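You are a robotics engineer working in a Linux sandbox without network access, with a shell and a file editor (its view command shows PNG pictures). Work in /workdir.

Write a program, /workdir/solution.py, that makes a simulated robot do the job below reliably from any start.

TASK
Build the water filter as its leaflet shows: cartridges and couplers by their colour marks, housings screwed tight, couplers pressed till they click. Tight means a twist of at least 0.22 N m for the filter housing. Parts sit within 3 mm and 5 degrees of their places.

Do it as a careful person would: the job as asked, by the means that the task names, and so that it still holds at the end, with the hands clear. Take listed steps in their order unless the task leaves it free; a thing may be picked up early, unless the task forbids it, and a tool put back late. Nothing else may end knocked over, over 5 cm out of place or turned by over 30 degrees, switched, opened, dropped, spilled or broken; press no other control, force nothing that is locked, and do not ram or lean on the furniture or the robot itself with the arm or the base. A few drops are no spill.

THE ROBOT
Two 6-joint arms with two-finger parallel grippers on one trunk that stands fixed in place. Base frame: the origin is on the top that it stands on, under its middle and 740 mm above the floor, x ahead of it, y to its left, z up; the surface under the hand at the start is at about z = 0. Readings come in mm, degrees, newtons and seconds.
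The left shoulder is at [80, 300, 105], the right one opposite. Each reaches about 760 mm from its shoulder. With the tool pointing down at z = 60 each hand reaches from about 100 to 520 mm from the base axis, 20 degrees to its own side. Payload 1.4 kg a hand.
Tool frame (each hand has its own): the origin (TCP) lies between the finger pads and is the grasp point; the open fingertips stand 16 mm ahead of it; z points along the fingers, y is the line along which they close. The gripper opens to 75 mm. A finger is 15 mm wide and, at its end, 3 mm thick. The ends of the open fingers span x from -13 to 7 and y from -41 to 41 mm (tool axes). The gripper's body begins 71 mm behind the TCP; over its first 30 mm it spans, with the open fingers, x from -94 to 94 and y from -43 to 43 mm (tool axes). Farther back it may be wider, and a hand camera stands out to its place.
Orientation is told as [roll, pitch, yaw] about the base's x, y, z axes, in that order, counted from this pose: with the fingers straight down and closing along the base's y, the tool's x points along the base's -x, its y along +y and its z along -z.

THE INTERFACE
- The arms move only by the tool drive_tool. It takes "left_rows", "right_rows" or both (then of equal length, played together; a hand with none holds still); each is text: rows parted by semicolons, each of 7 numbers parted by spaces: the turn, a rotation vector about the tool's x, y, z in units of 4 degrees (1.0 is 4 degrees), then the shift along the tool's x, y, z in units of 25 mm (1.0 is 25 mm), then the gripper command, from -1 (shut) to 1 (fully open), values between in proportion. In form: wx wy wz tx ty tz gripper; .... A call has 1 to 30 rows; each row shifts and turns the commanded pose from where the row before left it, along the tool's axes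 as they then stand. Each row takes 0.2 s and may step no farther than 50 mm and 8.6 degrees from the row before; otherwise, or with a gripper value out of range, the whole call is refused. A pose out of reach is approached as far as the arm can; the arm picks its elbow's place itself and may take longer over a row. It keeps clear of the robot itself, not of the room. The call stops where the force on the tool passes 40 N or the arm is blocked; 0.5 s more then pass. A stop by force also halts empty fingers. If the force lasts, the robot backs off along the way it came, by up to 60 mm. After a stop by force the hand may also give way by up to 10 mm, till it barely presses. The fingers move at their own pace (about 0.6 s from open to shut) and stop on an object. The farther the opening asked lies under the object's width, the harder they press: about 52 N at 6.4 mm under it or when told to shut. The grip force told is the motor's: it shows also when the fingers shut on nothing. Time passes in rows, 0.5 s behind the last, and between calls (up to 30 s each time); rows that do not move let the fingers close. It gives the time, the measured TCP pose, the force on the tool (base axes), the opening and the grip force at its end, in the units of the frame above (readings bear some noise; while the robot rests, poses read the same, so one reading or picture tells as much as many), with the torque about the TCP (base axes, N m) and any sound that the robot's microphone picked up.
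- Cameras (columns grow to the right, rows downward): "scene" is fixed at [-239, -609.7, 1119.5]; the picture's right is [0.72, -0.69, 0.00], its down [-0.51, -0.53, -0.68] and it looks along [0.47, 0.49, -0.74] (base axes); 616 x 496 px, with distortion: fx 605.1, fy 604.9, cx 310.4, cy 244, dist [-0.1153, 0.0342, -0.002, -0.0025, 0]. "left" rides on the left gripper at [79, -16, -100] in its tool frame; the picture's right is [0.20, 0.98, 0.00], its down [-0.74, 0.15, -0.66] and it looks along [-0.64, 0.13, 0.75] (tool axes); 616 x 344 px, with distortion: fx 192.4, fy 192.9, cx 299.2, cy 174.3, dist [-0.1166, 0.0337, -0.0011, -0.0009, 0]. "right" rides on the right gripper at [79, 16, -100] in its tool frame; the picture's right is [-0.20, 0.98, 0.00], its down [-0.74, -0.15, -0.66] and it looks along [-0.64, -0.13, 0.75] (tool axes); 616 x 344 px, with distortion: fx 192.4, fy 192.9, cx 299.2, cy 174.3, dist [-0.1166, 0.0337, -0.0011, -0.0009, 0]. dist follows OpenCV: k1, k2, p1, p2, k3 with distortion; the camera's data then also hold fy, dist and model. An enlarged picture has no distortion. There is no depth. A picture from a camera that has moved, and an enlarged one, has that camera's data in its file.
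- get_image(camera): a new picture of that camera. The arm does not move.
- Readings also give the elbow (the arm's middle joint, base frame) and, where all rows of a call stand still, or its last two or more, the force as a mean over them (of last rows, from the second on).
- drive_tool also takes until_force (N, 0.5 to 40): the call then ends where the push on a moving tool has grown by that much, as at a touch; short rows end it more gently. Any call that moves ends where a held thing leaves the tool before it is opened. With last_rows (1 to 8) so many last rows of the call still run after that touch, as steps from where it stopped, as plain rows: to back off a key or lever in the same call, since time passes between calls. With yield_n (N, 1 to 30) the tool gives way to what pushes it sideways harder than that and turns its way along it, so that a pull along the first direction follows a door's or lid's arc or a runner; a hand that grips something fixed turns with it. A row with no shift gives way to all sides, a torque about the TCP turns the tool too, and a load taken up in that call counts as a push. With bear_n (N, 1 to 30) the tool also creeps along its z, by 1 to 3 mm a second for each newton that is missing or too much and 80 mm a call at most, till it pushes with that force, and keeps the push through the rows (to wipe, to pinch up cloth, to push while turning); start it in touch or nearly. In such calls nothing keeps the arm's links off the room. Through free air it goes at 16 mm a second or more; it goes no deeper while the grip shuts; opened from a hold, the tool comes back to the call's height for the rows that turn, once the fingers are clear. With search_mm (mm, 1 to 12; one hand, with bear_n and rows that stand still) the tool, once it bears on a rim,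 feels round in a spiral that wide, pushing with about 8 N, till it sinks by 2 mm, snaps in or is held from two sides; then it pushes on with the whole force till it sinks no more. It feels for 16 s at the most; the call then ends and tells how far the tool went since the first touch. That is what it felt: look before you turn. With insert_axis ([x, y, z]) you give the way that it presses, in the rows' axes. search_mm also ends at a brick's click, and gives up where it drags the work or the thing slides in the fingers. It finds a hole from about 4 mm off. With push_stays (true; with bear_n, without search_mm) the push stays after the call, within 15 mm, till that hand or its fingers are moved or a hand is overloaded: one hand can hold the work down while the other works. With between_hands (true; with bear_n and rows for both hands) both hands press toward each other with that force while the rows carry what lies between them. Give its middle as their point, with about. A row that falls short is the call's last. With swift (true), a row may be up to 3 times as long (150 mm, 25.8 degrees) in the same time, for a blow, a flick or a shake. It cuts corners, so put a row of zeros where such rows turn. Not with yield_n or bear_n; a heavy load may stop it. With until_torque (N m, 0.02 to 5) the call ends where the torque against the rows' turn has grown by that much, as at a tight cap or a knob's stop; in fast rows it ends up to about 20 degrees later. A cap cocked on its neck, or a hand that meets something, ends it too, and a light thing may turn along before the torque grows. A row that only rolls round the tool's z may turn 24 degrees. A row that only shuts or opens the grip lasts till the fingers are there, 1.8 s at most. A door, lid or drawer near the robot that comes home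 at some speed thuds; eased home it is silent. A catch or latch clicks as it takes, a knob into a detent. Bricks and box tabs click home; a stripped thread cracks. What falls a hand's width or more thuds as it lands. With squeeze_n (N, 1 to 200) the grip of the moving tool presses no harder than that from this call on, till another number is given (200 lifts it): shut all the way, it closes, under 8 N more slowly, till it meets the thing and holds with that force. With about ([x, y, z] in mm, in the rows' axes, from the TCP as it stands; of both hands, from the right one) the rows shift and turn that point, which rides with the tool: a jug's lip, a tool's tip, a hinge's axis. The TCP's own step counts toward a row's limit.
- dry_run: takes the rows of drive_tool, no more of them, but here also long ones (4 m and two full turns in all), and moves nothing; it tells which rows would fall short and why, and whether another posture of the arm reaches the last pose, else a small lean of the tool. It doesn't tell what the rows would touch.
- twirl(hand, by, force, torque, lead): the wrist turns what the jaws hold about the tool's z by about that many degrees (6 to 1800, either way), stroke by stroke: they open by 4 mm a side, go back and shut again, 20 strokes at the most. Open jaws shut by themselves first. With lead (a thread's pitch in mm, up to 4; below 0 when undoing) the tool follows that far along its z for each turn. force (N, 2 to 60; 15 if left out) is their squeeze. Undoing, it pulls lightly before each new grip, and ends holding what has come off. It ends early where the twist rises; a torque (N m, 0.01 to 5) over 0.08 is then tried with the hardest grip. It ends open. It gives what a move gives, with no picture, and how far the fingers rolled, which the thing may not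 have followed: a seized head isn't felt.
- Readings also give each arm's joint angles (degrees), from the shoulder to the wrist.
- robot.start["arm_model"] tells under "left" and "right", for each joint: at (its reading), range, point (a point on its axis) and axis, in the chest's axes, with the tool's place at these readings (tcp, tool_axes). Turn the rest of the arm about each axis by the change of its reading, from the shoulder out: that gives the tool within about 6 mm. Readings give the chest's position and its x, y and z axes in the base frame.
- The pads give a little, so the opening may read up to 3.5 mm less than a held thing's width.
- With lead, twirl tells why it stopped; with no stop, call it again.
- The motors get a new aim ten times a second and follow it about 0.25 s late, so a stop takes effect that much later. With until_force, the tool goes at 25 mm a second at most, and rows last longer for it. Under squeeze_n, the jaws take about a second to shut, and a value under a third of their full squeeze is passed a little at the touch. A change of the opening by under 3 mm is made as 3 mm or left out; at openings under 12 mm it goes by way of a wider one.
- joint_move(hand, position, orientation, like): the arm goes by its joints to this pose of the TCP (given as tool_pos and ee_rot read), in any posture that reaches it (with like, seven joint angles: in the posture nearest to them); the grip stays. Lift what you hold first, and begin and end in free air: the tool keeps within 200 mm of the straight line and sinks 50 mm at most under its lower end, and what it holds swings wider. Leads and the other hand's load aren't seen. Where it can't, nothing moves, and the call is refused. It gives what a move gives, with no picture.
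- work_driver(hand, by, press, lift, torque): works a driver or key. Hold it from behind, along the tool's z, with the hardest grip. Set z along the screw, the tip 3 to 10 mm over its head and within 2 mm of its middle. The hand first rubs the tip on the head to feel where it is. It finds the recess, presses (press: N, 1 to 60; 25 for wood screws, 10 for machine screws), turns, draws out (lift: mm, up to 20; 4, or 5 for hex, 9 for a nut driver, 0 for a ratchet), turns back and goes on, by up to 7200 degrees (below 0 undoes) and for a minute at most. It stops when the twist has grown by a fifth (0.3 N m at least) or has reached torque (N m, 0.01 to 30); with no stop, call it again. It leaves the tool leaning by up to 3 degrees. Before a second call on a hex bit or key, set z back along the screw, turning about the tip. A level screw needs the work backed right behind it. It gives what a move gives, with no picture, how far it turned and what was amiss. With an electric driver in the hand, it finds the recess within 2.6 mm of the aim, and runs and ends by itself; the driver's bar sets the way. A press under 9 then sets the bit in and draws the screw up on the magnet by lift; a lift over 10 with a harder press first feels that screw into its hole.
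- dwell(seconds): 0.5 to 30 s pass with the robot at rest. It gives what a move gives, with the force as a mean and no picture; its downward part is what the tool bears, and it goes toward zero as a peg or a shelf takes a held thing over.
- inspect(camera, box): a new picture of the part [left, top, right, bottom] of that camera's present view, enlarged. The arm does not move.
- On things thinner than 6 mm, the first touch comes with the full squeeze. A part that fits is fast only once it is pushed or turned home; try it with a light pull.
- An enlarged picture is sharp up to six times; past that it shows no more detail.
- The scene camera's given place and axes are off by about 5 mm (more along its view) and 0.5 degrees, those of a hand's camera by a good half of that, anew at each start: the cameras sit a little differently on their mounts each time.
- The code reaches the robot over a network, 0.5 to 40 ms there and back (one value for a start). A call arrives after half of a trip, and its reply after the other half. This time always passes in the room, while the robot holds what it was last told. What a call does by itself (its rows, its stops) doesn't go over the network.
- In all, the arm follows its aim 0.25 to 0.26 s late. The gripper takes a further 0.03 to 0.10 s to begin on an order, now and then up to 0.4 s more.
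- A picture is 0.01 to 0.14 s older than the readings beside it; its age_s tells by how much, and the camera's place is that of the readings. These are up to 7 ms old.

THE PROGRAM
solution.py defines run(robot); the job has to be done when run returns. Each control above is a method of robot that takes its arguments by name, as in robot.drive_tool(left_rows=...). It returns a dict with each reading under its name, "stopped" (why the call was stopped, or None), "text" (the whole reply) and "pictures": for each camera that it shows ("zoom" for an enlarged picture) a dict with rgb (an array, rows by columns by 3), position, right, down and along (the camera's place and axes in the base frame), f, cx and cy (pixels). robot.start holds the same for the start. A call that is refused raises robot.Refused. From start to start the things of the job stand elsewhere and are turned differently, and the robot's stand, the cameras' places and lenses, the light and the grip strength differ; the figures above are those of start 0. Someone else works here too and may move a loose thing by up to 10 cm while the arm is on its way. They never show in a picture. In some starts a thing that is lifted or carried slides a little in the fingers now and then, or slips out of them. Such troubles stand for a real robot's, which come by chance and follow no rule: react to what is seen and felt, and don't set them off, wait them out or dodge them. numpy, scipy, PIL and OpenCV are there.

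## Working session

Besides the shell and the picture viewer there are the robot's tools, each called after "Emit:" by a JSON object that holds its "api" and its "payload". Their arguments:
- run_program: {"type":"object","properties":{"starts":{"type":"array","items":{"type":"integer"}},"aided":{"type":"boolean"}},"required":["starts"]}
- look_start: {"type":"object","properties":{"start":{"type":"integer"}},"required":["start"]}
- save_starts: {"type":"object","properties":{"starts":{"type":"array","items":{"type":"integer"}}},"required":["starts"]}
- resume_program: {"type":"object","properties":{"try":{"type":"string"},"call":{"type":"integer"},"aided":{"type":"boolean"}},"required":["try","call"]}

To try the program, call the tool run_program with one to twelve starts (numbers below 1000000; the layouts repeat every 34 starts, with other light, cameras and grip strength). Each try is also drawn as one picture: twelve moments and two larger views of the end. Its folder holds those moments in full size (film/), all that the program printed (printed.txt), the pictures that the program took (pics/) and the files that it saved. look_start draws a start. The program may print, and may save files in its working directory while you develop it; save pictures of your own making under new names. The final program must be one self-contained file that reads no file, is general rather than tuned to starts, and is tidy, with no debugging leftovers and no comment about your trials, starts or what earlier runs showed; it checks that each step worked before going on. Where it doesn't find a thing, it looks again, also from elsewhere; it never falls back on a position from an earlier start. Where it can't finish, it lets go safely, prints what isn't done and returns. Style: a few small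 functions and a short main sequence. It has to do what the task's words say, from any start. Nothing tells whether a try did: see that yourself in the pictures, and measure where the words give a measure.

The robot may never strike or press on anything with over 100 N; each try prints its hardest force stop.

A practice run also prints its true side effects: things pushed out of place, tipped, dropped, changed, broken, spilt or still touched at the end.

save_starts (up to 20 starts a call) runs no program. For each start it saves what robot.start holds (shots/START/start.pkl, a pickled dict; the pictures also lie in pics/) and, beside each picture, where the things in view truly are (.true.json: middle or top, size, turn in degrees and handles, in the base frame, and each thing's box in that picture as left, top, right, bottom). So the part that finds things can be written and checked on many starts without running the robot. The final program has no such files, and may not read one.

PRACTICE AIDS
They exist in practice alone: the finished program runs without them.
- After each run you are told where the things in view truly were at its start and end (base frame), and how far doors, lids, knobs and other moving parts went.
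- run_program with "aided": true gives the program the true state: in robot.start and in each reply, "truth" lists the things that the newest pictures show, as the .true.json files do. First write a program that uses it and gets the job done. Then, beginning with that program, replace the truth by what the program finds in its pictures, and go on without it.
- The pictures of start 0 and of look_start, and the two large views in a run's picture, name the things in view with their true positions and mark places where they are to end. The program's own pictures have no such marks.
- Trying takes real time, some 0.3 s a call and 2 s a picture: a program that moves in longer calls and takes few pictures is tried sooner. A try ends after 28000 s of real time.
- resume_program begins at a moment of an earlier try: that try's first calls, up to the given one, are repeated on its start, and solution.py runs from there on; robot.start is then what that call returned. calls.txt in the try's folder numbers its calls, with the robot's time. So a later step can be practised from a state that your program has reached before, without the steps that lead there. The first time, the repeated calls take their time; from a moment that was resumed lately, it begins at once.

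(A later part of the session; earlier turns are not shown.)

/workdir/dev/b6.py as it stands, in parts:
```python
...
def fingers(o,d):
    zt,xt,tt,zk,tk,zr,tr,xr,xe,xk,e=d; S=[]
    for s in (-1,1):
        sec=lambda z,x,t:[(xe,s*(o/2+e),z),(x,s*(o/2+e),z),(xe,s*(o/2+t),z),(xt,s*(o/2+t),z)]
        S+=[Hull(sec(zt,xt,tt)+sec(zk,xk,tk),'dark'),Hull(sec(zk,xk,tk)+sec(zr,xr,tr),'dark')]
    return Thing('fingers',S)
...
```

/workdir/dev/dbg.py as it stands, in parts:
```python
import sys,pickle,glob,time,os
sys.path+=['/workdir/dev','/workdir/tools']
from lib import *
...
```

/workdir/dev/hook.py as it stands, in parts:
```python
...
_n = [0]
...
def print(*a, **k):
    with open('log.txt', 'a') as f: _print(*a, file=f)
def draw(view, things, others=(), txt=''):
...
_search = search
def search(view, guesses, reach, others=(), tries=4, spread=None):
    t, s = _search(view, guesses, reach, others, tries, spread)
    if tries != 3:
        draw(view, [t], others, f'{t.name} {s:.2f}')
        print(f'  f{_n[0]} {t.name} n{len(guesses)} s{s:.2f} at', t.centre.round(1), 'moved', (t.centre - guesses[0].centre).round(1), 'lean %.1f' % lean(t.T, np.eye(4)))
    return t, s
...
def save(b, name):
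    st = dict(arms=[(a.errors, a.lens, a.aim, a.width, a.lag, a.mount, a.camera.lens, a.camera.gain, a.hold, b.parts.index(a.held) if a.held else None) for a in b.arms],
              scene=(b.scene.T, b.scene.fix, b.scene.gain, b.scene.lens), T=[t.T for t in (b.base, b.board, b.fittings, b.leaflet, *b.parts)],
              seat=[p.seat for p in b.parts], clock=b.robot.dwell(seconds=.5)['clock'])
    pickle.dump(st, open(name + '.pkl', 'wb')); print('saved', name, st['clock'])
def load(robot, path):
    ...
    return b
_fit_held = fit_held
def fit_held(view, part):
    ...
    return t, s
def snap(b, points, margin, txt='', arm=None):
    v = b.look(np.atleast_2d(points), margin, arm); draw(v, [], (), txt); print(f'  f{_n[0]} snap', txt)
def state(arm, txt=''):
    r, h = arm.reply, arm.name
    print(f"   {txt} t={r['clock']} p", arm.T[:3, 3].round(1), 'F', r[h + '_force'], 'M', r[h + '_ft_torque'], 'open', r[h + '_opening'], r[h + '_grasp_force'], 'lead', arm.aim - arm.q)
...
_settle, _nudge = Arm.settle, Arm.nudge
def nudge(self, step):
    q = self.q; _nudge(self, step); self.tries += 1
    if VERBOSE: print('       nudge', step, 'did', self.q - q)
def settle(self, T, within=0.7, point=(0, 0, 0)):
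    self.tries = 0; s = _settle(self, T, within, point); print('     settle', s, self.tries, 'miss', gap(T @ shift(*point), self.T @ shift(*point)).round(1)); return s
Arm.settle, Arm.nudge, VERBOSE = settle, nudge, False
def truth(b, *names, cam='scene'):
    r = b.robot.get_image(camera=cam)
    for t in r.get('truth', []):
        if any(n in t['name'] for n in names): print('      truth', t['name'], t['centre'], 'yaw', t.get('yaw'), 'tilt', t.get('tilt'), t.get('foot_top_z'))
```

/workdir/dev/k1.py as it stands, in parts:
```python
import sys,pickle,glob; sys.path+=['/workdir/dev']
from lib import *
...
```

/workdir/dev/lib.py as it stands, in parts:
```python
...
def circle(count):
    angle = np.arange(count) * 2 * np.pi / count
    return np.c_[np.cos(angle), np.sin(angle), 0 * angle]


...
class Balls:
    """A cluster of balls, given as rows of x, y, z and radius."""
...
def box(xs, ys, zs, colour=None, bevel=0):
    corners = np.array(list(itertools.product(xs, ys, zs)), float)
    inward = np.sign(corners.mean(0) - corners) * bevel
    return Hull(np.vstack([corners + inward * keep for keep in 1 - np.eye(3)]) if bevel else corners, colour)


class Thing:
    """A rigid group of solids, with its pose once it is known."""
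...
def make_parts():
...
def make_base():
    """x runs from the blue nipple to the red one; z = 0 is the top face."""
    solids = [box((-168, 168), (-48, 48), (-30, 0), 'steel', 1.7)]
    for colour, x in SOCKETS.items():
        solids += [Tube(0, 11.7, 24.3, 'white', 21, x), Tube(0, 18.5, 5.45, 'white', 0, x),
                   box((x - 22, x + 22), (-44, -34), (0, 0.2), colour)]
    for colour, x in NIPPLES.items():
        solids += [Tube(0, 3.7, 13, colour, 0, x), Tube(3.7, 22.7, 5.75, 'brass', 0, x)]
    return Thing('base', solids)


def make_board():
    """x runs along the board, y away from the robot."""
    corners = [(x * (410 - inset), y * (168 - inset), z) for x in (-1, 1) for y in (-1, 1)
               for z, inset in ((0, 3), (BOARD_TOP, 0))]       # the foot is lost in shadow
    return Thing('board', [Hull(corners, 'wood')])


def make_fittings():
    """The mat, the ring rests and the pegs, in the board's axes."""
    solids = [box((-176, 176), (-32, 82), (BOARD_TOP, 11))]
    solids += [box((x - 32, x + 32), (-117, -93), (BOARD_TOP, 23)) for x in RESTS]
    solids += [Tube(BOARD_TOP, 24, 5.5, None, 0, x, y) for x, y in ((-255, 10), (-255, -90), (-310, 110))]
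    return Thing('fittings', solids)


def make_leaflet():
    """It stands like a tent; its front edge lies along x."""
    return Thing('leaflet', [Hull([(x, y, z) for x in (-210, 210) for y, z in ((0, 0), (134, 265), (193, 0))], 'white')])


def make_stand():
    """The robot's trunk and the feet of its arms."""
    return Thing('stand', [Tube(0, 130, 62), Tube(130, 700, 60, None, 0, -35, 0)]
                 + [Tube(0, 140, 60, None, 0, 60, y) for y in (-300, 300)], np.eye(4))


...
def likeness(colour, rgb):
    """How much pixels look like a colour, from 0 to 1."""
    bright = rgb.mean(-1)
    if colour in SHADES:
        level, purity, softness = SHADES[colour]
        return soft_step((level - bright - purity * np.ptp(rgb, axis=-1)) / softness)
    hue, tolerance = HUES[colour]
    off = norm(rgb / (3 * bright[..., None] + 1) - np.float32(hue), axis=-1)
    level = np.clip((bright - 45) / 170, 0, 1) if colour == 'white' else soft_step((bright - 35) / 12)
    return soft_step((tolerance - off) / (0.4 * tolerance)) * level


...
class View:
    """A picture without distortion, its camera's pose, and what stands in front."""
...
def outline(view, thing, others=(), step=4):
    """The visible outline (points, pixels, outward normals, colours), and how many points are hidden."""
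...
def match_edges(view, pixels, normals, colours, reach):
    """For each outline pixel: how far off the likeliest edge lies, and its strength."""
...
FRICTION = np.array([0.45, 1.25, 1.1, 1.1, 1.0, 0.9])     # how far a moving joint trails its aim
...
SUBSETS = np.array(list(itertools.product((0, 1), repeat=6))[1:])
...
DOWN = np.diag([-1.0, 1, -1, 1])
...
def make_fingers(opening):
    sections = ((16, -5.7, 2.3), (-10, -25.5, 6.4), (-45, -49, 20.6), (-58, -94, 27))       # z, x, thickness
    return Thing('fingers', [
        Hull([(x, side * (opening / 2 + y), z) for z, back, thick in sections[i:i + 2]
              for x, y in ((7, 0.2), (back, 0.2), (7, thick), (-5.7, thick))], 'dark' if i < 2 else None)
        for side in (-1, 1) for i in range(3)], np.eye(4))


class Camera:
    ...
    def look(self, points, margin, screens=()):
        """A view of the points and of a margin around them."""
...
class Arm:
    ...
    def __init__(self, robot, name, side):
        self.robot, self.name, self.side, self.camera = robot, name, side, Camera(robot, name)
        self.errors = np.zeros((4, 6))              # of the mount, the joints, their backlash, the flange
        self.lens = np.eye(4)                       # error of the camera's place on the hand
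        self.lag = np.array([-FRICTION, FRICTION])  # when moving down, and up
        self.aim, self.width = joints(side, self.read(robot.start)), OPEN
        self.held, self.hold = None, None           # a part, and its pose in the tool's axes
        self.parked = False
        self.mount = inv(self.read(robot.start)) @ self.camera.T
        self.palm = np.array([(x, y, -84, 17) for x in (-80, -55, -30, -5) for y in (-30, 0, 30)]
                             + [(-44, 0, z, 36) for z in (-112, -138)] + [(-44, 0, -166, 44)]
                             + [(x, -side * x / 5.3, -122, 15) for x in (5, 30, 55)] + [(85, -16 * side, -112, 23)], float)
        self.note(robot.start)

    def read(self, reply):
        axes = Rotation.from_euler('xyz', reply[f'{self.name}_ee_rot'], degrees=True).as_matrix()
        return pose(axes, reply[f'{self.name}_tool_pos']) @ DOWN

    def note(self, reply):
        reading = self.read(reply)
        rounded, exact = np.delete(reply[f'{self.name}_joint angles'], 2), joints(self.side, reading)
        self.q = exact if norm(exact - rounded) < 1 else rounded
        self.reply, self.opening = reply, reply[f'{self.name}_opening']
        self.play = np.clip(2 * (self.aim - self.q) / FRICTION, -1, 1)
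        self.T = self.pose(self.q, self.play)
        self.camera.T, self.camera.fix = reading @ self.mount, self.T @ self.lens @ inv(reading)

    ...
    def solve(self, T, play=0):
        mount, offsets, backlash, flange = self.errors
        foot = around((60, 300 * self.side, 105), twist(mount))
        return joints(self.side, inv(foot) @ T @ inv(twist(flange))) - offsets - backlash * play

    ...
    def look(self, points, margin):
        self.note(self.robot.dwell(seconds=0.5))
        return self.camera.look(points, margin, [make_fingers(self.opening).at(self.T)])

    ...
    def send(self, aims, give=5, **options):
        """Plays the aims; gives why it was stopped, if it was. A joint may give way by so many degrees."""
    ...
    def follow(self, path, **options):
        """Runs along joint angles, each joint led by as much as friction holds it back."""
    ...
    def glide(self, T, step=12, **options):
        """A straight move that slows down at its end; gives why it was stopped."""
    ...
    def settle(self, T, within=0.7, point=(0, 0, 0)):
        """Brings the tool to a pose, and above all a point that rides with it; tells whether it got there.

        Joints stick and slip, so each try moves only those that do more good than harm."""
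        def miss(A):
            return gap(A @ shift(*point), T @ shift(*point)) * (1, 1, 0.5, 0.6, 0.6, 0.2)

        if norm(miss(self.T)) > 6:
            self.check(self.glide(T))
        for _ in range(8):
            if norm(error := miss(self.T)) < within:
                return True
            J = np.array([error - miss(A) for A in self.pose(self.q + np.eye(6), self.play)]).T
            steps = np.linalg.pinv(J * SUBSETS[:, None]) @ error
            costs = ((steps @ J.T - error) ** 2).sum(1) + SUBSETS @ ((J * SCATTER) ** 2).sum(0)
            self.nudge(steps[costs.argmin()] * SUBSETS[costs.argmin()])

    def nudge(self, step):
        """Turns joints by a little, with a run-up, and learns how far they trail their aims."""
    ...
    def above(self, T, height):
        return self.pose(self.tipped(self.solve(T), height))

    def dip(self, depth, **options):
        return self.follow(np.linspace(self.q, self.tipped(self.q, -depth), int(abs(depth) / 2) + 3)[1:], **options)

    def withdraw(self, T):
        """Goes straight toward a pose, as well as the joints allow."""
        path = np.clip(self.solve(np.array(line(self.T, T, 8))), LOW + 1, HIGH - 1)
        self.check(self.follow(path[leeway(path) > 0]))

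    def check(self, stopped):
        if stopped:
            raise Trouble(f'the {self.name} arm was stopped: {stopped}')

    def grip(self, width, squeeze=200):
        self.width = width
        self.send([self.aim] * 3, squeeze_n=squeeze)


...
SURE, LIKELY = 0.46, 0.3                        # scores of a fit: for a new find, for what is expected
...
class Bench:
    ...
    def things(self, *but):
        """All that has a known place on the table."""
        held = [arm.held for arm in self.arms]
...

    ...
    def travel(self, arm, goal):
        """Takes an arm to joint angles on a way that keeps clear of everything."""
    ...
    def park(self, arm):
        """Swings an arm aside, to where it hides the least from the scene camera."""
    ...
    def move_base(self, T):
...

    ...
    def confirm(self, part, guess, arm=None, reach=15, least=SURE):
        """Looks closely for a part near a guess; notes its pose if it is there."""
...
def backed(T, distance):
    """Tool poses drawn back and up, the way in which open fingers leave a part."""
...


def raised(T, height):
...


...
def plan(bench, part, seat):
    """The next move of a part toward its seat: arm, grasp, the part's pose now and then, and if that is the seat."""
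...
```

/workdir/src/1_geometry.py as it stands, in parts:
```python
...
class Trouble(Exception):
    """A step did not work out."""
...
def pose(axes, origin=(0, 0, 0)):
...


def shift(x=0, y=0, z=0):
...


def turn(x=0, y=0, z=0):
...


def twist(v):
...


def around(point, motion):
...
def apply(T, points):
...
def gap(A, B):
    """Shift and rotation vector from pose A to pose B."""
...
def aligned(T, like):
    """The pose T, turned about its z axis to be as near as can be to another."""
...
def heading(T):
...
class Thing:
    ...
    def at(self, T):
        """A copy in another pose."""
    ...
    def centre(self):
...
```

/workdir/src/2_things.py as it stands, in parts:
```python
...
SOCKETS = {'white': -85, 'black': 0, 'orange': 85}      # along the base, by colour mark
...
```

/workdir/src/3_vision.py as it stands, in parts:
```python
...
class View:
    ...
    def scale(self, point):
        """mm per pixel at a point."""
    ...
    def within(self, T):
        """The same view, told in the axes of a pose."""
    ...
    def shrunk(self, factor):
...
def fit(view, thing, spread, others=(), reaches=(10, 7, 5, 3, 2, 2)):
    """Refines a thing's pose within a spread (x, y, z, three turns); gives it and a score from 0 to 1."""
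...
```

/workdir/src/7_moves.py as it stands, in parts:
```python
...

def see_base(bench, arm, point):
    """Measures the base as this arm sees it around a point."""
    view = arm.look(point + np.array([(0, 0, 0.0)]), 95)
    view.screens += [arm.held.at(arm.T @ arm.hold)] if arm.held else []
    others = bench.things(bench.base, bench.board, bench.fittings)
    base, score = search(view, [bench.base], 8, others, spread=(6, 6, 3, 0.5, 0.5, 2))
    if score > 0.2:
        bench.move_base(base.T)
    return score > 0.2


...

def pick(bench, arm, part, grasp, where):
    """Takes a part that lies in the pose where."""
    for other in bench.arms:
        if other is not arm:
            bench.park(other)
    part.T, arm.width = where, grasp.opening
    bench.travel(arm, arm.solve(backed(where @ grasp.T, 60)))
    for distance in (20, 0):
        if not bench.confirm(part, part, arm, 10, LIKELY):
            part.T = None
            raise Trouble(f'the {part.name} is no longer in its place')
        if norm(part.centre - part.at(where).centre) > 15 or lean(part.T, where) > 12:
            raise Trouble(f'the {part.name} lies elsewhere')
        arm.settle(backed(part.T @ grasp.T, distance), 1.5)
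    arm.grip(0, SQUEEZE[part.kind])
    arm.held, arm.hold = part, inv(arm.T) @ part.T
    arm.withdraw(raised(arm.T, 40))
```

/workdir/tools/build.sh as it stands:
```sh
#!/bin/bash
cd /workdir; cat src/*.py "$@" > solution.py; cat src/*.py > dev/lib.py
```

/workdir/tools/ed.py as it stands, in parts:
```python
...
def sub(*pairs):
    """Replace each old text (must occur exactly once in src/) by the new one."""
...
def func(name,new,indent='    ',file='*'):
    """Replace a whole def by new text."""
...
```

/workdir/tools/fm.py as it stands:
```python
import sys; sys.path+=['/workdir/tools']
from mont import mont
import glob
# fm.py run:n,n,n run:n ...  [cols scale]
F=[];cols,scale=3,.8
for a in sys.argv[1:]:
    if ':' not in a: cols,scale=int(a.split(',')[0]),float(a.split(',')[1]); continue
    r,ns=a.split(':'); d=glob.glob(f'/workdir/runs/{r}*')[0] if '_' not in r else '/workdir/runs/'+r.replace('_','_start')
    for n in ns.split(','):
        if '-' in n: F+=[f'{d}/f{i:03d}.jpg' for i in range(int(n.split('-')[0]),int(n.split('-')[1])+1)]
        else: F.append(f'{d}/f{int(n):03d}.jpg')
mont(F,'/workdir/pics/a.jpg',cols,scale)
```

```bash
cd /workdir; python - <<'EOF'
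import sys; sys.path+=['tools']
from ed import *
func('nudge','''
    def nudge(self, step):
        """Turns joints by a little, with a run-up, and learns how far they trail their aims."""
        moving, up, joint, goal = step != 0, (step > 0).astype(int), np.arange(6), self.q + step
        rest = goal + self.lag.mean(0)
        run_up = np.where(moving & (abs(step) < 0.5), goal - 0.5 * np.sign(step) + self.lag[1 - up, joint], rest - step)
        aim = np.where(moving, goal + self.lag[up, joint], rest)
        self.check(self.send([run_up, *np.linspace(run_up, aim, 4), aim, rest]))
        self.lag[up, joint] += 0.5 * moving * np.clip(goal - self.q, -0.5, 0.5)
        self.lag = np.clip(self.lag, np.outer((-2, 0.2), FRICTION), np.outer((-0.2, 2), FRICTION))
''')
sub("(1, 1, 0.5, 0.6, 0.6, 0.2)","(1, 1, 0.4, 0.5, 0.5, 0.4)",
"""        if norm(miss(self.T)) > 6:
            self.check(self.glide(T))
""","""        if norm(miss(self.T)) > 6:
            self.check(self.glide(T))
            self.send([self.q + self.lag.mean(0)])
""")
EOF
cat > dev/t3.py <<'EOF'
VERBOSE = True
def run(robot):
    b = load(robot, '/workdir/runs/026_start3/cal.pkl')
    try:
        for arm in b.arms:
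            T = shift(380, 10 + 60 * arm.side, 170) @ turn(y=-20) @ DOWN @ turn(z=-70 * arm.side)
            b.travel(arm, arm.solve(T)); q = arm.q; print('backlash', arm.errors[2])
            for s in (1, -1, 1, -1):
                d = s * np.array([1, 1, -1, 1, 1, 1])
                arm.follow([q - 3 * d] * 2); arm.follow(np.linspace(q - 3 * d, q, 6)[1:])
                for k in range(2):
                    view = arm.look(b.base.cloud, 10); base, sc = _search(view, [b.base], 10, b.things(b.base, b.board, b.fittings), 4, (30, 30, 20, 4, 4, 6))
                    rel = inv(arm.T) @ base.T
                    print('B', s, k, '%.2f' % sc, 'no play', gap(b.base.T, arm.pose(arm.q) @ rel), 'play', gap(b.base.T, arm.pose(arm.q, d) @ rel), arm.aim - arm.q)
                    arm.send([arm.q + arm.lag.mean(0)] * 2)
            for i in range(8):
                T = shift(380, 150 * arm.side, 190) @ twist(b.random.normal(size=6) * (8, 8, 8, 3, 3, 8)) @ turn(y=-25 - 3 * i) @ DOWN
                if not i: b.travel(arm, arm.solve(T))
                arm.settle(arm.above(T, 5), 0.7, (0, 0, 40)); arm.dip(5); print('   after dip', gap(T @ shift(z=40), arm.T @ shift(z=40)).round(1), arm.reply['clock'])
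            print(arm.lag)
            b.park(arm)
    except Exception: print(traceback.format_exc())
EOF
tools/build.sh dev/hook.py dev/t3.py
```

```text
(no output)
```

Emit:
{"api": "resume_program", "payload": {"try": "026_start3", "call": 98}}

```text
start 3: the program ran to its end; ended at 515 s after 193 calls; force stops 0; side effects: none; picture: runs/030_start3/film.png
truly, at the start (base frame, mm): filter base middle [404.0, 10.0, 38.0], turned -90.0 degrees; seal ring middle [274.0, 95.0, 23.0], turned -90.0 degrees; sediment cartridge middle [359.0, 323.0, 57.0], turned -74.0 degrees; seal ring middle [274.0, 10.0, 23.0], turned -90.0 degrees; carbon cartridge middle [469.0, 375.0, 57.0], turned 55.0 degrees; seal ring middle [274.0, -75.0, 23.0], turned -90.0 degrees; resin cartridge middle [177.0, 208.0, 48.0], turned -174.0 degrees; filter housing middle [462.0, -257.0, 38.0], turned 85.0 degrees; filter housing middle [372.0, -357.0, 38.0], turned 68.0 degrees; filter housing middle [292.0, -197.0, 38.0], turned -14.0 degrees; inlet coupler middle [194.0, -185.0, 14.0], turned -113.0 degrees; outlet coupler middle [192.0, 143.0, 14.0], turned 170.0 degrees; water filter board middle [379.0, 10.0, 12.0], turned -90.0 degrees; water filter leaflet middle [651.0, -26.0, 133.0], turned -90.0 degrees
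truly, at the end (base frame, mm): filter base middle [404.0, 10.0, 38.0], turned -90.0 degrees; seal ring middle [274.0, 95.0, 23.0], turned -90.0 degrees; sediment cartridge middle [359.0, 323.0, 57.0], turned -74.0 degrees; seal ring middle [274.0, 10.0, 23.0], turned -90.0 degrees; carbon cartridge middle [469.0, 375.0, 57.0], turned 55.0 degrees; seal ring middle [274.0, -75.0, 23.0], turned -90.0 degrees; resin cartridge middle [177.0, 208.0, 48.0], turned -174.0 degrees; filter housing middle [462.0, -257.0, 38.0], turned 85.0 degrees; filter housing middle [372.0, -357.0, 38.0], turned 68.0 degrees; filter housing middle [292.0, -197.0, 38.0], turned -14.0 degrees; inlet coupler middle [194.0, -185.0, 14.0], turned -113.0 degrees; outlet coupler middle [192.0, 143.0, 14.0], turned 170.0 degrees
```

```bash
cd /workdir; grep nudge runs/030_start3/log.txt | head -14; grep -v nudge runs/030_start3/log.txt
```

```text
       nudge [ 0.   -0.98  0.   -0.4   0.    0.  ] did [ 0.13 -0.82  0.06 -0.36 -0.06 -0.07]
       nudge [ 0.   -0.22  0.    0.    0.28  1.08] did [ 0.   -0.4   0.15  0.04  0.36  1.15]
       nudge [ 0.    0.    0.   -0.33 -0.41 -1.01] did [-0.05  0.07 -0.04 -0.53 -0.5  -1.22]
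       nudge [ 0.   -0.   -0.    0.22  0.    0.38] did [-0.01 -0.08  0.06  0.29  0.1   0.22]
       nudge [0.   0.   0.   0.   0.   0.71] did [-0.03  0.03 -0.03  0.04 -0.04  0.79]
       nudge [ 0.    0.    0.    0.   -0.34  0.7 ] did [ 0.07 -0.1   0.22 -0.2  -0.22  0.67]
       nudge [ 0.   -0.22  0.    0.    0.    0.  ] did [-0.08 -0.36 -0.05  0.07 -0.05 -0.12]
       nudge [0.   0.   0.   0.   0.   1.02] did [-0.09 -0.05  0.09 -0.08 -0.05  0.79]
       nudge [ 0.   -0.    0.    0.   -0.34 -0.49] did [ 0.01  0.08 -0.13  0.12 -0.52 -0.67]
       nudge [ 0.   -0.   -0.    0.    0.38  0.28] did [ 0.06 -0.02  0.06 -0.07  0.29  0.31]
       nudge [0.   0.   0.   0.   0.25 0.  ] did [-0.05  0.01 -0.03  0.04  0.39 -0.05]
       nudge [ 0.    0.    0.    0.   -0.42  0.  ] did [ 0.03  0.    0.03 -0.02 -0.3   0.03]
       nudge [ 0.    0.    0.    0.    0.   -0.13] did [ 0.01 -0.02  0.02 -0.01 -0.04 -0.08]
       nudge [ 0.   -0.4   0.    0.24 -0.26  0.38] did [-0.13  0.12 -0.03  0.32 -0.44  0.56]
backlash [-0.14  0.04  0.05  0.   -0.09 -0.05]
B 1 0 0.65 no play [-0.38 -0.2  -0.57  0.27  0.18 -0.01] play [ 0.16  0.2  -0.48  0.21  0.22  0.05] [ 0.55  0.52 -0.76  0.44  0.8   0.78]
B 1 1 0.64 no play [-0.03  0.68 -0.61  0.23  0.24  0.09] play [ 0.51  1.08 -0.53  0.17  0.28  0.15] [ 0.18  0.1  -0.25  0.17  0.11  0.05]
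B -1 0 0.63 no play [ 0.46  1.06 -0.33  0.05  0.18  0.19] play [-0.08  0.66 -0.42  0.11  0.14  0.13] [-0.22 -1.45  1.01 -0.8  -0.76 -0.42]
B -1 1 0.63 no play [ 0.51  1.2  -0.78  0.21  0.17  0.23] play [-0.03  0.8  -0.86  0.27  0.13  0.17] [-0.05 -0.04  0.04 -0.03 -0.2   0.  ]
B 1 0 0.62 no play [-0.3  -0.1  -0.64  0.27  0.09 -0.02] play [ 0.24  0.3  -0.55  0.21  0.13  0.05] [ 0.55  1.   -1.63  1.18  0.82  1.03]
B 1 1 0.64 no play [ 0.16  0.74 -0.54  0.27  0.12  0.08] play [ 0.7   1.14 -0.45  0.2   0.16  0.14] [ 0.2   0.03 -0.03  0.02  0.12  0.08]
B -1 0 0.62 no play [ 0.33  0.94 -0.16  0.03  0.11  0.19] play [-0.21  0.54 -0.24  0.09  0.07  0.12] [-0.34 -1.2   0.79 -0.9  -0.94 -0.72]
B -1 1 0.61 no play [ 0.73  1.36 -0.56  0.15  0.12  0.23] play [ 0.2   0.96 -0.64  0.21  0.08  0.16] [-0.05 -0.04  0.04 -0.03 -0.2   0.  ]
     settle True 5 miss [-0.3  0.2 -0.2 -0.4 -0.3  0.7]
   after dip [-0.3 -0.2 -0.9 -0.3 -0.2  0.6] 260.6
     settle None 8 miss [-0.7 -0.   0.5 -0.9  0.3  0.5]
   after dip [-0.5  0.4 -0.1 -0.6  0.3  0.6] 279.7
     settle True 2 miss [-0.3 -0.2 -0.2  0.1  0.3 -0.2]
   after dip [-0.3 -0.6 -2.8  0.4  0.7 -0.2] 287.3
     settle True 7 miss [-0.1  0.   1.3 -0.6 -0.4  0.2]
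   after dip [-0.1 -0.5  0.2 -0.4 -0.2  0.1] 304.9
     settle True 7 miss [-0.1  0.1  0.1 -0.6  0.2 -0.1]
   after dip [-0.5 -0.5 -1.  -0.4  0.4 -0.2] 322.3
     settle True 6 miss [ 0.3  0.3  0.8  0.2 -0.3 -1. ]
   after dip [ 0.6  0.6 -0.9  0.4 -0.  -1. ] 337.5
     settle True 3 miss [-0.   0.5 -0.8  0.2 -0.  -0.5]
   after dip [ 0.4  0.5 -3.   0.5  0.3 -0.5] 347.7
     settle True 4 miss [-0.2 -0.1 -1.1 -0.8 -0.   0. ]
   after dip [ 0.2  0.5 -3.2 -0.5  0.2  0.2] 359.2
[[-0.45 -1.52 -1.1  -0.93 -0.99 -0.67]
 [ 0.62  1.02  1.1   1.03  1.23  1.08]]
backlash [-0.11 -0.11  0.02 -0.14 -0.1  -0.22]
B 1 0 0.63 no play [-0.57 -0.96 -1.81 -0.56  0.06 -0.04] play [ 0.21 -0.65 -0.54 -0.39 -0.1   0.1 ] [ 0.45  1.07 -1.4   1.15  0.99  0.75]
B 1 1 0.63 no play [-0.65 -0.74 -1.4  -0.48  0.04  0.  ] play [ 0.13 -0.44 -0.13 -0.31 -0.13  0.13] [ 0.02  0.03 -0.    0.    0.1  -0.01]
B -1 0 0.62 no play [ 0.67 -2.09 -0.64 -0.37 -0.06 -0.23] play [-0.11 -2.41 -1.9  -0.54  0.11 -0.36] [-0.71 -1.63  1.01 -1.24 -0.92 -0.95]
B -1 1 0.61 no play [ 0.01 -1.47 -1.18 -0.48 -0.1  -0.11] play [-0.77 -1.79 -2.45 -0.65  0.07 -0.24] [-0.19 -0.08 -0.11  0.05 -0.09 -0.08]
B 1 0 0.63 no play [-0.58 -0.85 -1.83 -0.56  0.05 -0.01] play [ 0.21 -0.54 -0.55 -0.39 -0.11  0.13] [ 0.61  0.98 -0.93  0.88  1.21  1.17]
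B 1 1 0.61 no play [-0.66 -0.74 -1.51 -0.47  0.02  0.01] play [ 0.13 -0.44 -0.24 -0.31 -0.14  0.15] [ 0.03  0.01  0.05 -0.02  0.1   0.  ]
B -1 0 0.63 no play [ 0.75 -2.08 -0.81 -0.37  0.   -0.22] play [-0.03 -2.4  -2.08 -0.54  0.17 -0.35] [-0.57 -1.68  1.06 -1.25 -1.   -0.89]
B -1 1 0.63 no play [ 0.75 -2.19 -1.31 -0.5  -0.   -0.22] play [-0.03 -2.51 -2.57 -0.67  0.16 -0.35] [-0.05 -0.   -0.36  0.23 -0.08 -0.04]
     settle True 7 miss [ 0.3  0.3  0.3 -0.6 -0.5  0.5]
   after dip [ 0.3 -0.6  2.4 -0.5 -0.8  0.3] 426.5
     settle True 1 miss [-0.4  0.2  0.   0.4 -0.6 -0.8]
   after dip [-0.4 -0.2  0.6  0.4 -0.6 -0.8] 432.9
     settle True 7 miss [-0.4 -0.2 -0.5  0.1 -0.  -1. ]
   after dip [-0.8  0.6  0.7  0.2 -0.3 -0.8] 450.1
     settle True 3 miss [-0.6  0.1 -0.3  0.4 -0.1 -0. ]
   after dip [-1.3  1.1  1.4  0.6 -0.3  0.1] 459.9
     settle None 8 miss [-0.8  0.2 -1.3 -0.2 -0.2  0.4]
   after dip [-0.8 -0.1 -0.1 -0.1 -0.3  0.4] 479.1
     settle True 4 miss [-0.3 -0.2 -0.6  0.4  0.2 -0.2]
   after dip [-0.9  0.4  0.6  0.5 -0.1 -0.2] 491.4
     settle True 1 miss [-0.2 -0.1 -0.2  0.1 -0.4  0.3]
   after dip [-0.8  0.4  1.3  0.2 -0.6  0.4] 498.8
     settle True 2 miss [-0.1 -0.1 -0.5  0.6  0.6 -0. ]
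   after dip [-0.5  1.5 -0.8  0.6  0.6  0.2] 506.4
[[-0.45 -1.33 -1.39 -1.51 -0.99 -1.2 ]
 [ 0.45  0.99  1.1   1.1   1.31  1.11]]
```

```bash
cd /workdir
python - <<'EOF'
import sys; sys.path+=['tools']
from ed import *
sub("""        self.q = exact if norm(exact - rounded) < 1 else rounded
        self.reply, self.opening = reply, reply[f'{self.name}_opening']
        self.play = np.clip(2 * (self.aim - self.q) / FRICTION, -1, 1)
""","""        before, self.q = self.q, exact if norm(exact - rounded) < 1 else rounded
        self.reply, self.opening = reply, reply[f'{self.name}_opening']
        for sign in ((self.q - before) / 0.2, 2 * (self.aim - self.q) / FRICTION):
            self.play = np.where(abs(sign) > 1, np.sign(sign), self.play)       # the side that the backlash is on
""",
"""        self.held, self.hold = None, None """,
"""        self.q, self.play = self.aim, np.zeros(6)
        self.held, self.hold = None, None """,
'''    def settle(self, T, within=0.7, point=(0, 0, 0)):
        """Brings the tool to a pose, and above all a point that rides with it; tells whether it got there.
''','''    def settle(self, T, within=0.8, point=(0, 0, 0)):
        """Brings the tool to a pose, and above all a point that rides with it; gives how far off it was.
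''',
"""        if norm(miss(self.T)) > 6:
""","""        if (before := norm(miss(self.T))) > 6:
""",
"""            if norm(error := miss(self.T)) < within:
                return True
""","""            if norm(error := miss(self.T)) < within:
                break
""",
"""            self.nudge(steps[costs.argmin()] * SUBSETS[costs.argmin()])
""","""            self.nudge(steps[costs.argmin()] * SUBSETS[costs.argmin()])
        return before
""",
"(1, 1, 0.4, 0.5, 0.5, 0.4)","(1, 1, 0.35, 0.45, 0.45, 0.3)")
s=open('src/7_moves.py').read()
i=s.index('def see_base'); j=s.index('def pick')
s=s[:i]+'''def see_base(bench, view):
    """The base's pose as a hand's camera sees it, which holds for that hand's posture."""
    others = bench.things(bench.base, bench.board, bench.fittings)
    base, score = search(view, [bench.base], 12, others, spread=(8, 8, 5, 1, 1, 2))
    if score < 0.25:
        raise Trouble('the base is no longer in its place')
    move = gap(bench.base.T, base.T)
    bench.move_base(around(bench.base.T[:3, 3], twist(move * (1, 1, 0, 0, 0, 1))) @ bench.base.T)
    return base.T


def see_held(arm, view):
    """Measures how the held part sits between the fingers."""
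    view, part, spread = view.within(arm.T), arm.held.at(arm.hold), (5, 1.5, 5, 3, 8, 1.5)
    coarse, _ = fit(view.shrunk(view.scale(part.centre) / 0.6), part, spread, (), (12, 9, 7, 5, 3))
    found, score = fit(view, coarse, spread, (), (6, 4, 3, 2, 2))
    if score < 0.2:
        raise Trouble(f'the {part.name} is not seen in the hand')
    arm.hold = aligned(found.T, arm.hold)
    return found, score


def align(bench, arm, goal, height):
    """Brings the held part to a height above a pose that is told in the base's axes."""
    for _ in range(4):
        view = arm.look(np.vstack([apply(arm.T @ arm.hold, arm.held.points), apply(bench.base.T, goal[:3, 3])]), 35)
        see_held(arm, view)
        view.screens.append(arm.held.at(arm.T @ arm.hold))
        base = see_base(bench, view)
        if arm.settle(arm.above(base @ goal @ inv(arm.hold), height), point=arm.hold[:3, 3]) < 1.3:
            break
    return base


'''+s[j:]
open('src/7_moves.py','w').write(s)
s=open('dev/hook.py').read()
i=s.index('_fit_held = fit_held'); j=s.index('def snap')
s=s[:i]+'''_see_held = see_held
def see_held(arm, view=None):
    view = view or arm.look(apply(arm.T @ arm.hold, arm.held.points), 10); h = arm.hold
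    try: t, s = _see_held(arm, view)
    except Trouble: draw(view.within(arm.T), [arm.held.at(h)], (), 'held lost'); print(f'  f{_n[0]} held lost'); raise
    draw(view.within(arm.T), [t], (), f'held {t.name} {s:.2f}')
    print(f'  f{_n[0]} held {t.name} s{s:.2f} change', gap(h, arm.hold).round(1))
    return t, s
'''+s[j:]
s=s.replace("def settle(self, T, within=0.7,","def settle(self, T, within=0.8,").replace("print('     settle', s, self.tries,","print('     settle %.1f' % s, self.tries,")
s+='''
def put_ring(b, ring, x):
    arm, g, A, B, last = plan(b, ring, b.base.T @ shift(x, 0, 14.5)); print('PLAN', arm.name, g.tilt, g.aside, heading(A), heading(B), last)
    pick(b, arm, ring, g, A); state(arm, 'lifted'); see_held(arm)
    B = inv(b.base.T) @ B; out = shift(0, -2 * np.sign(g.aside))
    b.travel(arm, arm.solve(raised(b.base.T @ B @ g.dip, 25) @ inv(arm.hold)))
    base = align(b, arm, B @ out @ g.dip, 9)
    arm.dip(9.5); state(arm, 'dipped')
    arm.settle(shift(*(base @ B)[:3, :3] @ (-1.4 * out[:3, 3])) @ arm.T, 1.2); state(arm, 'pulled')
    snap(b, apply(b.base.T, (x, 0, 10)), 40, 'back', arm)
    arm.grip(14); arm.held = None
    arm.withdraw(backed(arm.T, 30)); b.confirm(ring, ring.at(base @ shift(x)), arm, 10, LIKELY); print(gap(base @ shift(x), aligned(ring.T, base)))
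    ring.seat = shift(x); b.move_base(b.base.T)
def put_cartridge(b, part):
    x = SOCKETS[part.colour]
    arm, g, A, B, last = plan(b, part, b.base.T @ shift(x)); print('PLAN', part.name, arm.name, g.tilt, g.T[2, 3], heading(A), heading(B), last)
    if not last: return
    pick(b, arm, part, g, A); state(arm, 'lifted'); see_held(arm)
    B = inv(b.base.T) @ B
    b.travel(arm, arm.solve(raised(b.base.T @ B, 40) @ inv(arm.hold)))
    base = align(b, arm, raised(B, 19), 6)
    arm.dip(11); state(arm, 'dipped')
    for h in (6, 0, -4):
        s = arm.glide(base @ raised(B, h) @ inv(arm.hold), 4); state(arm, f'h{h} {s} at {(inv(base @ B) @ arm.T @ arm.hold)[:3, 3]}')
    see_held(arm)
    arm.grip(g.opening); arm.held = None
    arm.withdraw(backed(arm.T, 60)); b.confirm(part, part.at(base @ shift(x)), arm, 10, LIKELY); print(gap(base @ shift(x), aligned(part.T, base)))
    part.seat = shift(x); b.move_base(b.base.T)
'''
open('dev/hook.py','w').write(s)
EOF
cat > dev/t3.py <<'EOF'
def run(robot):
    b = load(robot, '/workdir/runs/026_start3/cal.pkl')
    try:
        for ring, x in zip(sorted(b.parts[:3], key=lambda p: p.centre[1]), sorted(SOCKETS.values(), key=lambda x: apply(b.base.T, (x, 0, 0))[1])):
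            put_ring(b, ring, x)
        truth(b, 'ring'); save(b, 'rings')
        for part in b.parts[3:6]:
            put_cartridge(b, part); save(b, part.colour)
    except Exception: print(traceback.format_exc())
EOF
tools/build.sh dev/hook.py dev/t3.py
```

```text
(no output)
```

Emit:
{"api": "resume_program", "payload": {"try": "026_start3", "call": 98, "aided": true}}

```text
start 3: the program ran to its end; ended at 256 s after 30 calls; force stops 0; side effects: filter ring2 is still touched; picture: runs/031_start3/film.png
truly, at the start (base frame, mm): filter base middle [404.0, 10.0, 38.0], turned -90.0 degrees; seal ring middle [274.0, 95.0, 23.0], turned -90.0 degrees; sediment cartridge middle [359.0, 323.0, 57.0], turned -74.0 degrees; seal ring middle [274.0, 10.0, 23.0], turned -90.0 degrees; carbon cartridge middle [469.0, 375.0, 57.0], turned 55.0 degrees; seal ring middle [274.0, -75.0, 23.0], turned -90.0 degrees; resin cartridge middle [177.0, 208.0, 48.0], turned -174.0 degrees; filter housing middle [462.0, -257.0, 38.0], turned 85.0 degrees; filter housing middle [372.0, -357.0, 38.0], turned 68.0 degrees; filter housing middle [292.0, -197.0, 38.0], turned -14.0 degrees; inlet coupler middle [194.0, -185.0, 14.0], turned -113.0 degrees; outlet coupler middle [192.0, 143.0, 14.0], turned 170.0 degrees; water filter board middle [379.0, 10.0, 12.0], turned -90.0 degrees; water filter leaflet middle [651.0, -26.0, 133.0], turned -90.0 degrees
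truly, at the end (base frame, mm): filter base middle [404.0, 10.0, 38.0], turned -90.0 degrees; seal ring middle [274.0, 95.0, 23.0], turned -90.0 degrees; sediment cartridge middle [359.0, 323.0, 57.0], turned -74.0 degrees; seal ring middle [274.0, 10.0, 23.0], turned -90.0 degrees; carbon cartridge middle [469.0, 375.0, 57.0], turned 55.0 degrees; seal ring middle [403.0, -76.0, 60.0], turned 108.0 degrees; resin cartridge middle [177.0, 208.0, 48.0], turned -174.0 degrees; filter housing middle [462.0, -257.0, 38.0], turned 100.0 degrees; filter housing middle [372.0, -357.0, 38.0], turned 61.0 degrees; filter housing middle [292.0, -197.0, 38.0], turned -5.0 degrees; inlet coupler middle [194.0, -185.0, 14.0], turned -113.0 degrees; outlet coupler middle [192.0, 143.0, 14.0], turned 170.0 degrees; water filter board middle [379.0, 10.0, 12.0], turned -90.0 degrees; water filter leaflet middle [651.0, -26.0, 133.0], turned -90.0 degrees
```

```bash
cd /workdir; cut -c1-150 runs/031_start3/log.txt | grep -v '~~\|\^\^'
```

```text
PLAN right 0 26.75 90.32292415177929 -74.68431023061245 True
  f1 black ring n1 s0.85 at [263.3 -74.7  27.6] moved [-2.  -0.8  4.8] lean 1.4
     settle 11.0 1 miss [-0.9  0.1 -1.3 -0.1  0.1  0.3]
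  f2 black ring n1 s0.82 at [262.9 -75.1  26.5] moved [-0.5 -0.4 -1.1] lean 1.6
     settle 6.8 1 miss [-0.7 -0.3 -2.5 -0.2 -0.3 -0. ]
   lifted t=233.8 p [237.1 -74.9  75.9] F [1.6, -0.1, -4.3] M [0.09, 0.02, 0.08] open 4.2 11.7 lead [ 0.3  -1.73 -0.81  1.16  0.9   0.68]
  f3 held black ring s0.71 change [-1.  -0.4 -0.7  2.  -0.   0. ]
  f4 held black ring s0.71 change [ 2.   1.2  0.2 -0.2  0.3  0. ]
  f5 base n1 s0.33 at [394.6  10.7  37.3] moved [ 0.  -1.5 -1.6] lean 0.6
     settle 8.6 2 miss [-0.4  0.2  0.1 -0.2 -0.3 -0.2]
  f6 held black ring s0.69 change [-0.5  0.  -0.3 -0.1 -0.1 -0. ]
  f7 base n1 s0.28 at [392.8  10.1  35.2] moved [-1.8 -0.6 -3.6] lean 1.3
     settle 1.4 1 miss [ 0.3 -0.   1.4 -0.  -1.1  0. ]
  f8 held black ring s0.70 change [ 0.2 -0.1  0.3 -0.1 -0.1 -0. ]
  f9 base n1 s0.21 at [393.7   7.9  37.7] moved [ 1.  -2.3 -1.2] lean 0.5
Traceback (most recent call last):
  File "solution.py", line 1275, in run
    put_ring(b, ring, x)
  File "solution.py", line 1249, in put_ring
    base = align(b, arm, B @ out @ g.dip, 9)
  File "solution.py", line 1144, in align
    base = see_base(bench, view)
  File "solution.py", line 1121, in see_base
    raise Trouble('the base is no longer in its place')
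<run_path>.Trouble: the base is no longer in its place
```

```bash
cd /workdir; python tools/fm.py 031_3:3-5,7-9 3,0.85
```

```text
(no output)
```

View /workdir/pics/a.jpg

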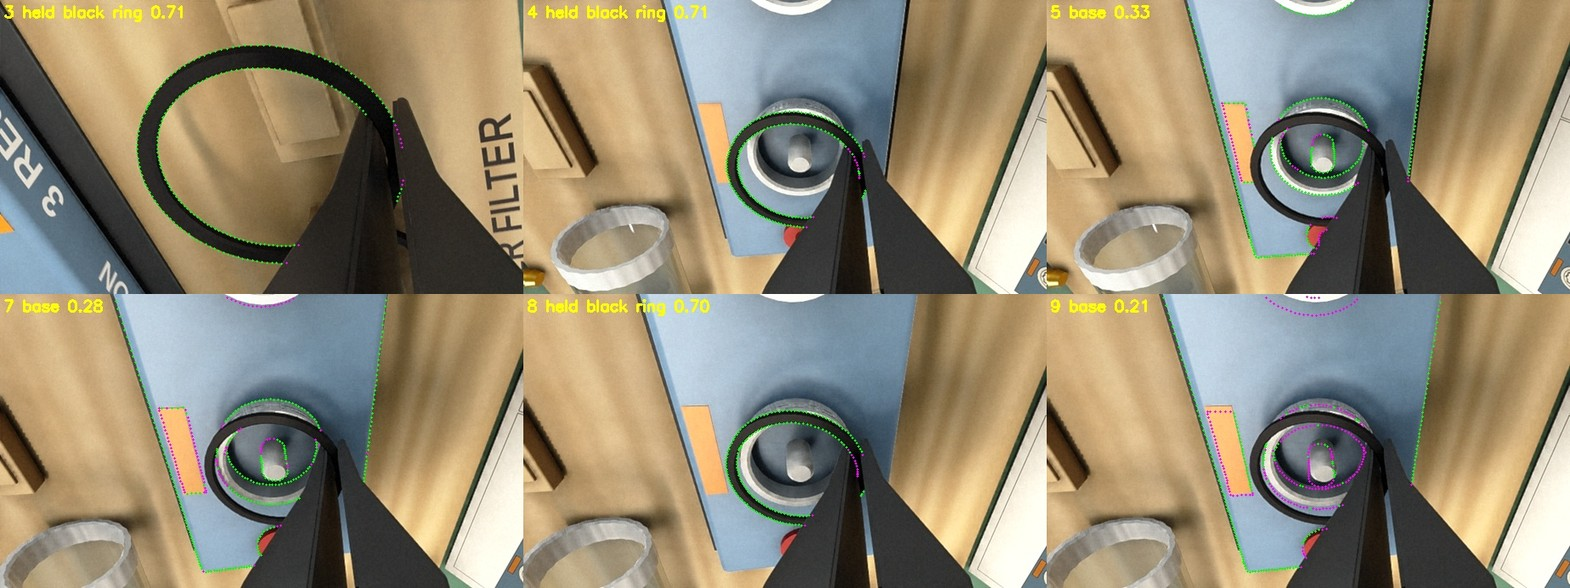

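```bash
cd /workdir; python - <<'EOF'
import sys; sys.path+=['tools']
from ed import *
sub("""    base, score = search(view, [bench.base], 12, others, spread=(8, 8, 5, 1, 1, 2))
    if score < 0.25:
""","""    spread = (8, 8, 5, 1, 1, 2)
    base, _ = search(view, [bench.base], 12, others, spread=spread)
    base, score = max((fit(view, base.at(base.T @ shift(x)), spread, others, (4, 3, 2, 2)) for x in (-3.5, 0, 3.5)),
                      key=lambda found: found[1])
    if score < 0.2:
""",
"apply(bench.base.T, goal[:3, 3])]), 35)","apply(bench.base.T, goal[:3, 3])]), 60)",
"box((x - 22, x + 22), (-44, -34), (0, 0.2), colour)]","box((x - 22, x + 22), (-44, -34), (0, 0.2), 'mark')]",
"""    bright = rgb.mean(-1)
""","""    if colour == 'mark':
        return 1 - likeness('steel', rgb)
    bright = rgb.mean(-1)
""")
s=open('dev/hook.py').read()
s+='''
def plain(t):
    if isinstance(t.solids[0], Balls): return ('balls', np.c_[t.solids[0].centres, t.solids[0].radii], t.T)
    if t.name == 'fingers': return ('fingers', 2 * abs(t.points[:, 1]).min() - .4, t.T)
    return (t.name, None, t.T)
def dump(kind, view, thing, others):
    pickle.dump(dict(kind=kind, rgb=np.clip(view.rgb / 1.3, 0, 255).astype('u1'), f=view.f, middle=view.middle, T=view.T, screens=[plain(t) for t in view.screens],
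                     thing=plain(thing), others=[plain(t) for t in others]), open(f'v{_n[0] + 1:03d}.pkl', 'wb'))
_see_base = see_base
def see_base(b, view):
    others = b.things(b.base, b.board, b.fittings); dump('base', view, b.base, others); QUIET.append(1); T0 = b.base.T
    try: T = _see_base(b, view)
    except Trouble: draw(view, [b.base], others, 'base lost'); print(f'  f{_n[0]} base lost'); raise
    finally: QUIET.pop()
    s = fit(view, b.base.at(T), [1e-3] * 6, others, (2,))[1]
    draw(view, [b.base.at(T)], others, 'base %.2f' % s); print(f'  f{_n[0]} base s{s:.2f} change', gap(T0, T).round(1))
    return T
QUIET = []
'''
s=s.replace("    if tries != 3:\n","    if tries != 3 and not QUIET:\n")
open('dev/hook.py','w').write(s)
EOF
cat > dev/undump.py <<'EOF'
import sys,pickle,glob; sys.path+=['/workdir/dev','/workdir/tools']
from lib import *
from mont import mont
np.set_printoptions(precision=2,suppress=True,linewidth=170)
KINDS={t.name:t for t in (make_base(),make_board(),make_fittings(),make_leaflet(),make_stand(),*make_parts())}
def thing(p):
    n,e,T=p
    return (Thing('arm',[Balls(e)]) if n=='balls' else make_fingers(e) if n=='fingers' else KINDS[n]).at(T)
def undump(f):
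    d=pickle.load(open(f,'rb'))
    return View(np.float32(d['rgb'])*1.3,d['f'],d['middle'],d['T'],[thing(p) for p in d['screens']]),thing(d['thing']),[thing(p) for p in d['others']],d['kind']
def pic(view,things,others=(),txt=''):
    im=np.ascontiguousarray(np.clip(view.rgb,0,255).astype('u1'))
    for t in things:
        p,u,n,c,_=outline(view,t,[*others,*view.screens])
        if len(u)==0: continue
        d,w=match_edges(view,u,n,c,2)
        for a,b,e in zip(u,w,d): cv2.circle(im,(int(a[0]+.5),int(a[1]+.5)),1,(0,255,0) if b>.3 and abs(e)<1.5 else (255,0,255),-1)
    cv2.putText(im,txt,(4,20),0,.6,(255,255,0),2); return im
EOF
tools/build.sh dev/hook.py dev/t3.py
```

```text
(no output)
```

Emit:
{"api": "resume_program", "payload": {"try": "026_start3", "call": 98, "aided": true}}

```text
start 3: the program ran to its end; ended at 449 s after 143 calls; force stops 0; side effects: none; picture: runs/032_start3/film.png
truly, at the start (base frame, mm): filter base middle [404.0, 10.0, 38.0], turned -90.0 degrees; seal ring middle [274.0, 95.0, 23.0], turned -90.0 degrees; sediment cartridge middle [359.0, 323.0, 57.0], turned -74.0 degrees; seal ring middle [274.0, 10.0, 23.0], turned -90.0 degrees; carbon cartridge middle [469.0, 375.0, 57.0], turned 55.0 degrees; seal ring middle [274.0, -75.0, 23.0], turned -90.0 degrees; resin cartridge middle [177.0, 208.0, 48.0], turned -174.0 degrees; filter housing middle [462.0, -257.0, 38.0], turned 85.0 degrees; filter housing middle [372.0, -357.0, 38.0], turned 68.0 degrees; filter housing middle [292.0, -197.0, 38.0], turned -14.0 degrees; inlet coupler middle [194.0, -185.0, 14.0], turned -113.0 degrees; outlet coupler middle [192.0, 143.0, 14.0], turned 170.0 degrees; water filter board middle [379.0,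 10.0, 12.0], turned -90.0 degrees; water filter leaflet middle [651.0, -26.0, 133.0], turned -90.0 degrees
truly, at the end (base frame, mm): filter base middle [404.0, 10.0, 38.0], turned -90.0 degrees; seal ring middle [405.0, 95.0, 43.0], turned 74.0 degrees; sediment cartridge middle [359.0, 323.0, 57.0], turned -74.0 degrees; seal ring middle [405.0, 10.0, 43.0], turned 108.0 degrees; carbon cartridge middle [469.0, 375.0, 57.0], turned 55.0 degrees; seal ring middle [405.0, -75.0, 43.0], turned 103.0 degrees; resin cartridge middle [177.0, 208.0, 48.0], turned -174.0 degrees; filter housing middle [450.0, -207.0, 38.0], turned 104.0 degrees; filter housing middle [398.0, -313.0, 38.0], turned 60.0 degrees; filter housing middle [295.0, -197.0, 38.0], turned -3.0 degrees; inlet coupler middle [194.0, -185.0, 14.0], turned -113.0 degrees; outlet coupler middle [191.0, 147.0, 14.0], turned 99.0 degrees; water filter board middle [379.0, 10.0, 12.0], turned -90.0 degrees; water filter leaflet middle [651.0, -26.0, 133.0], turned -90.0 degrees
```

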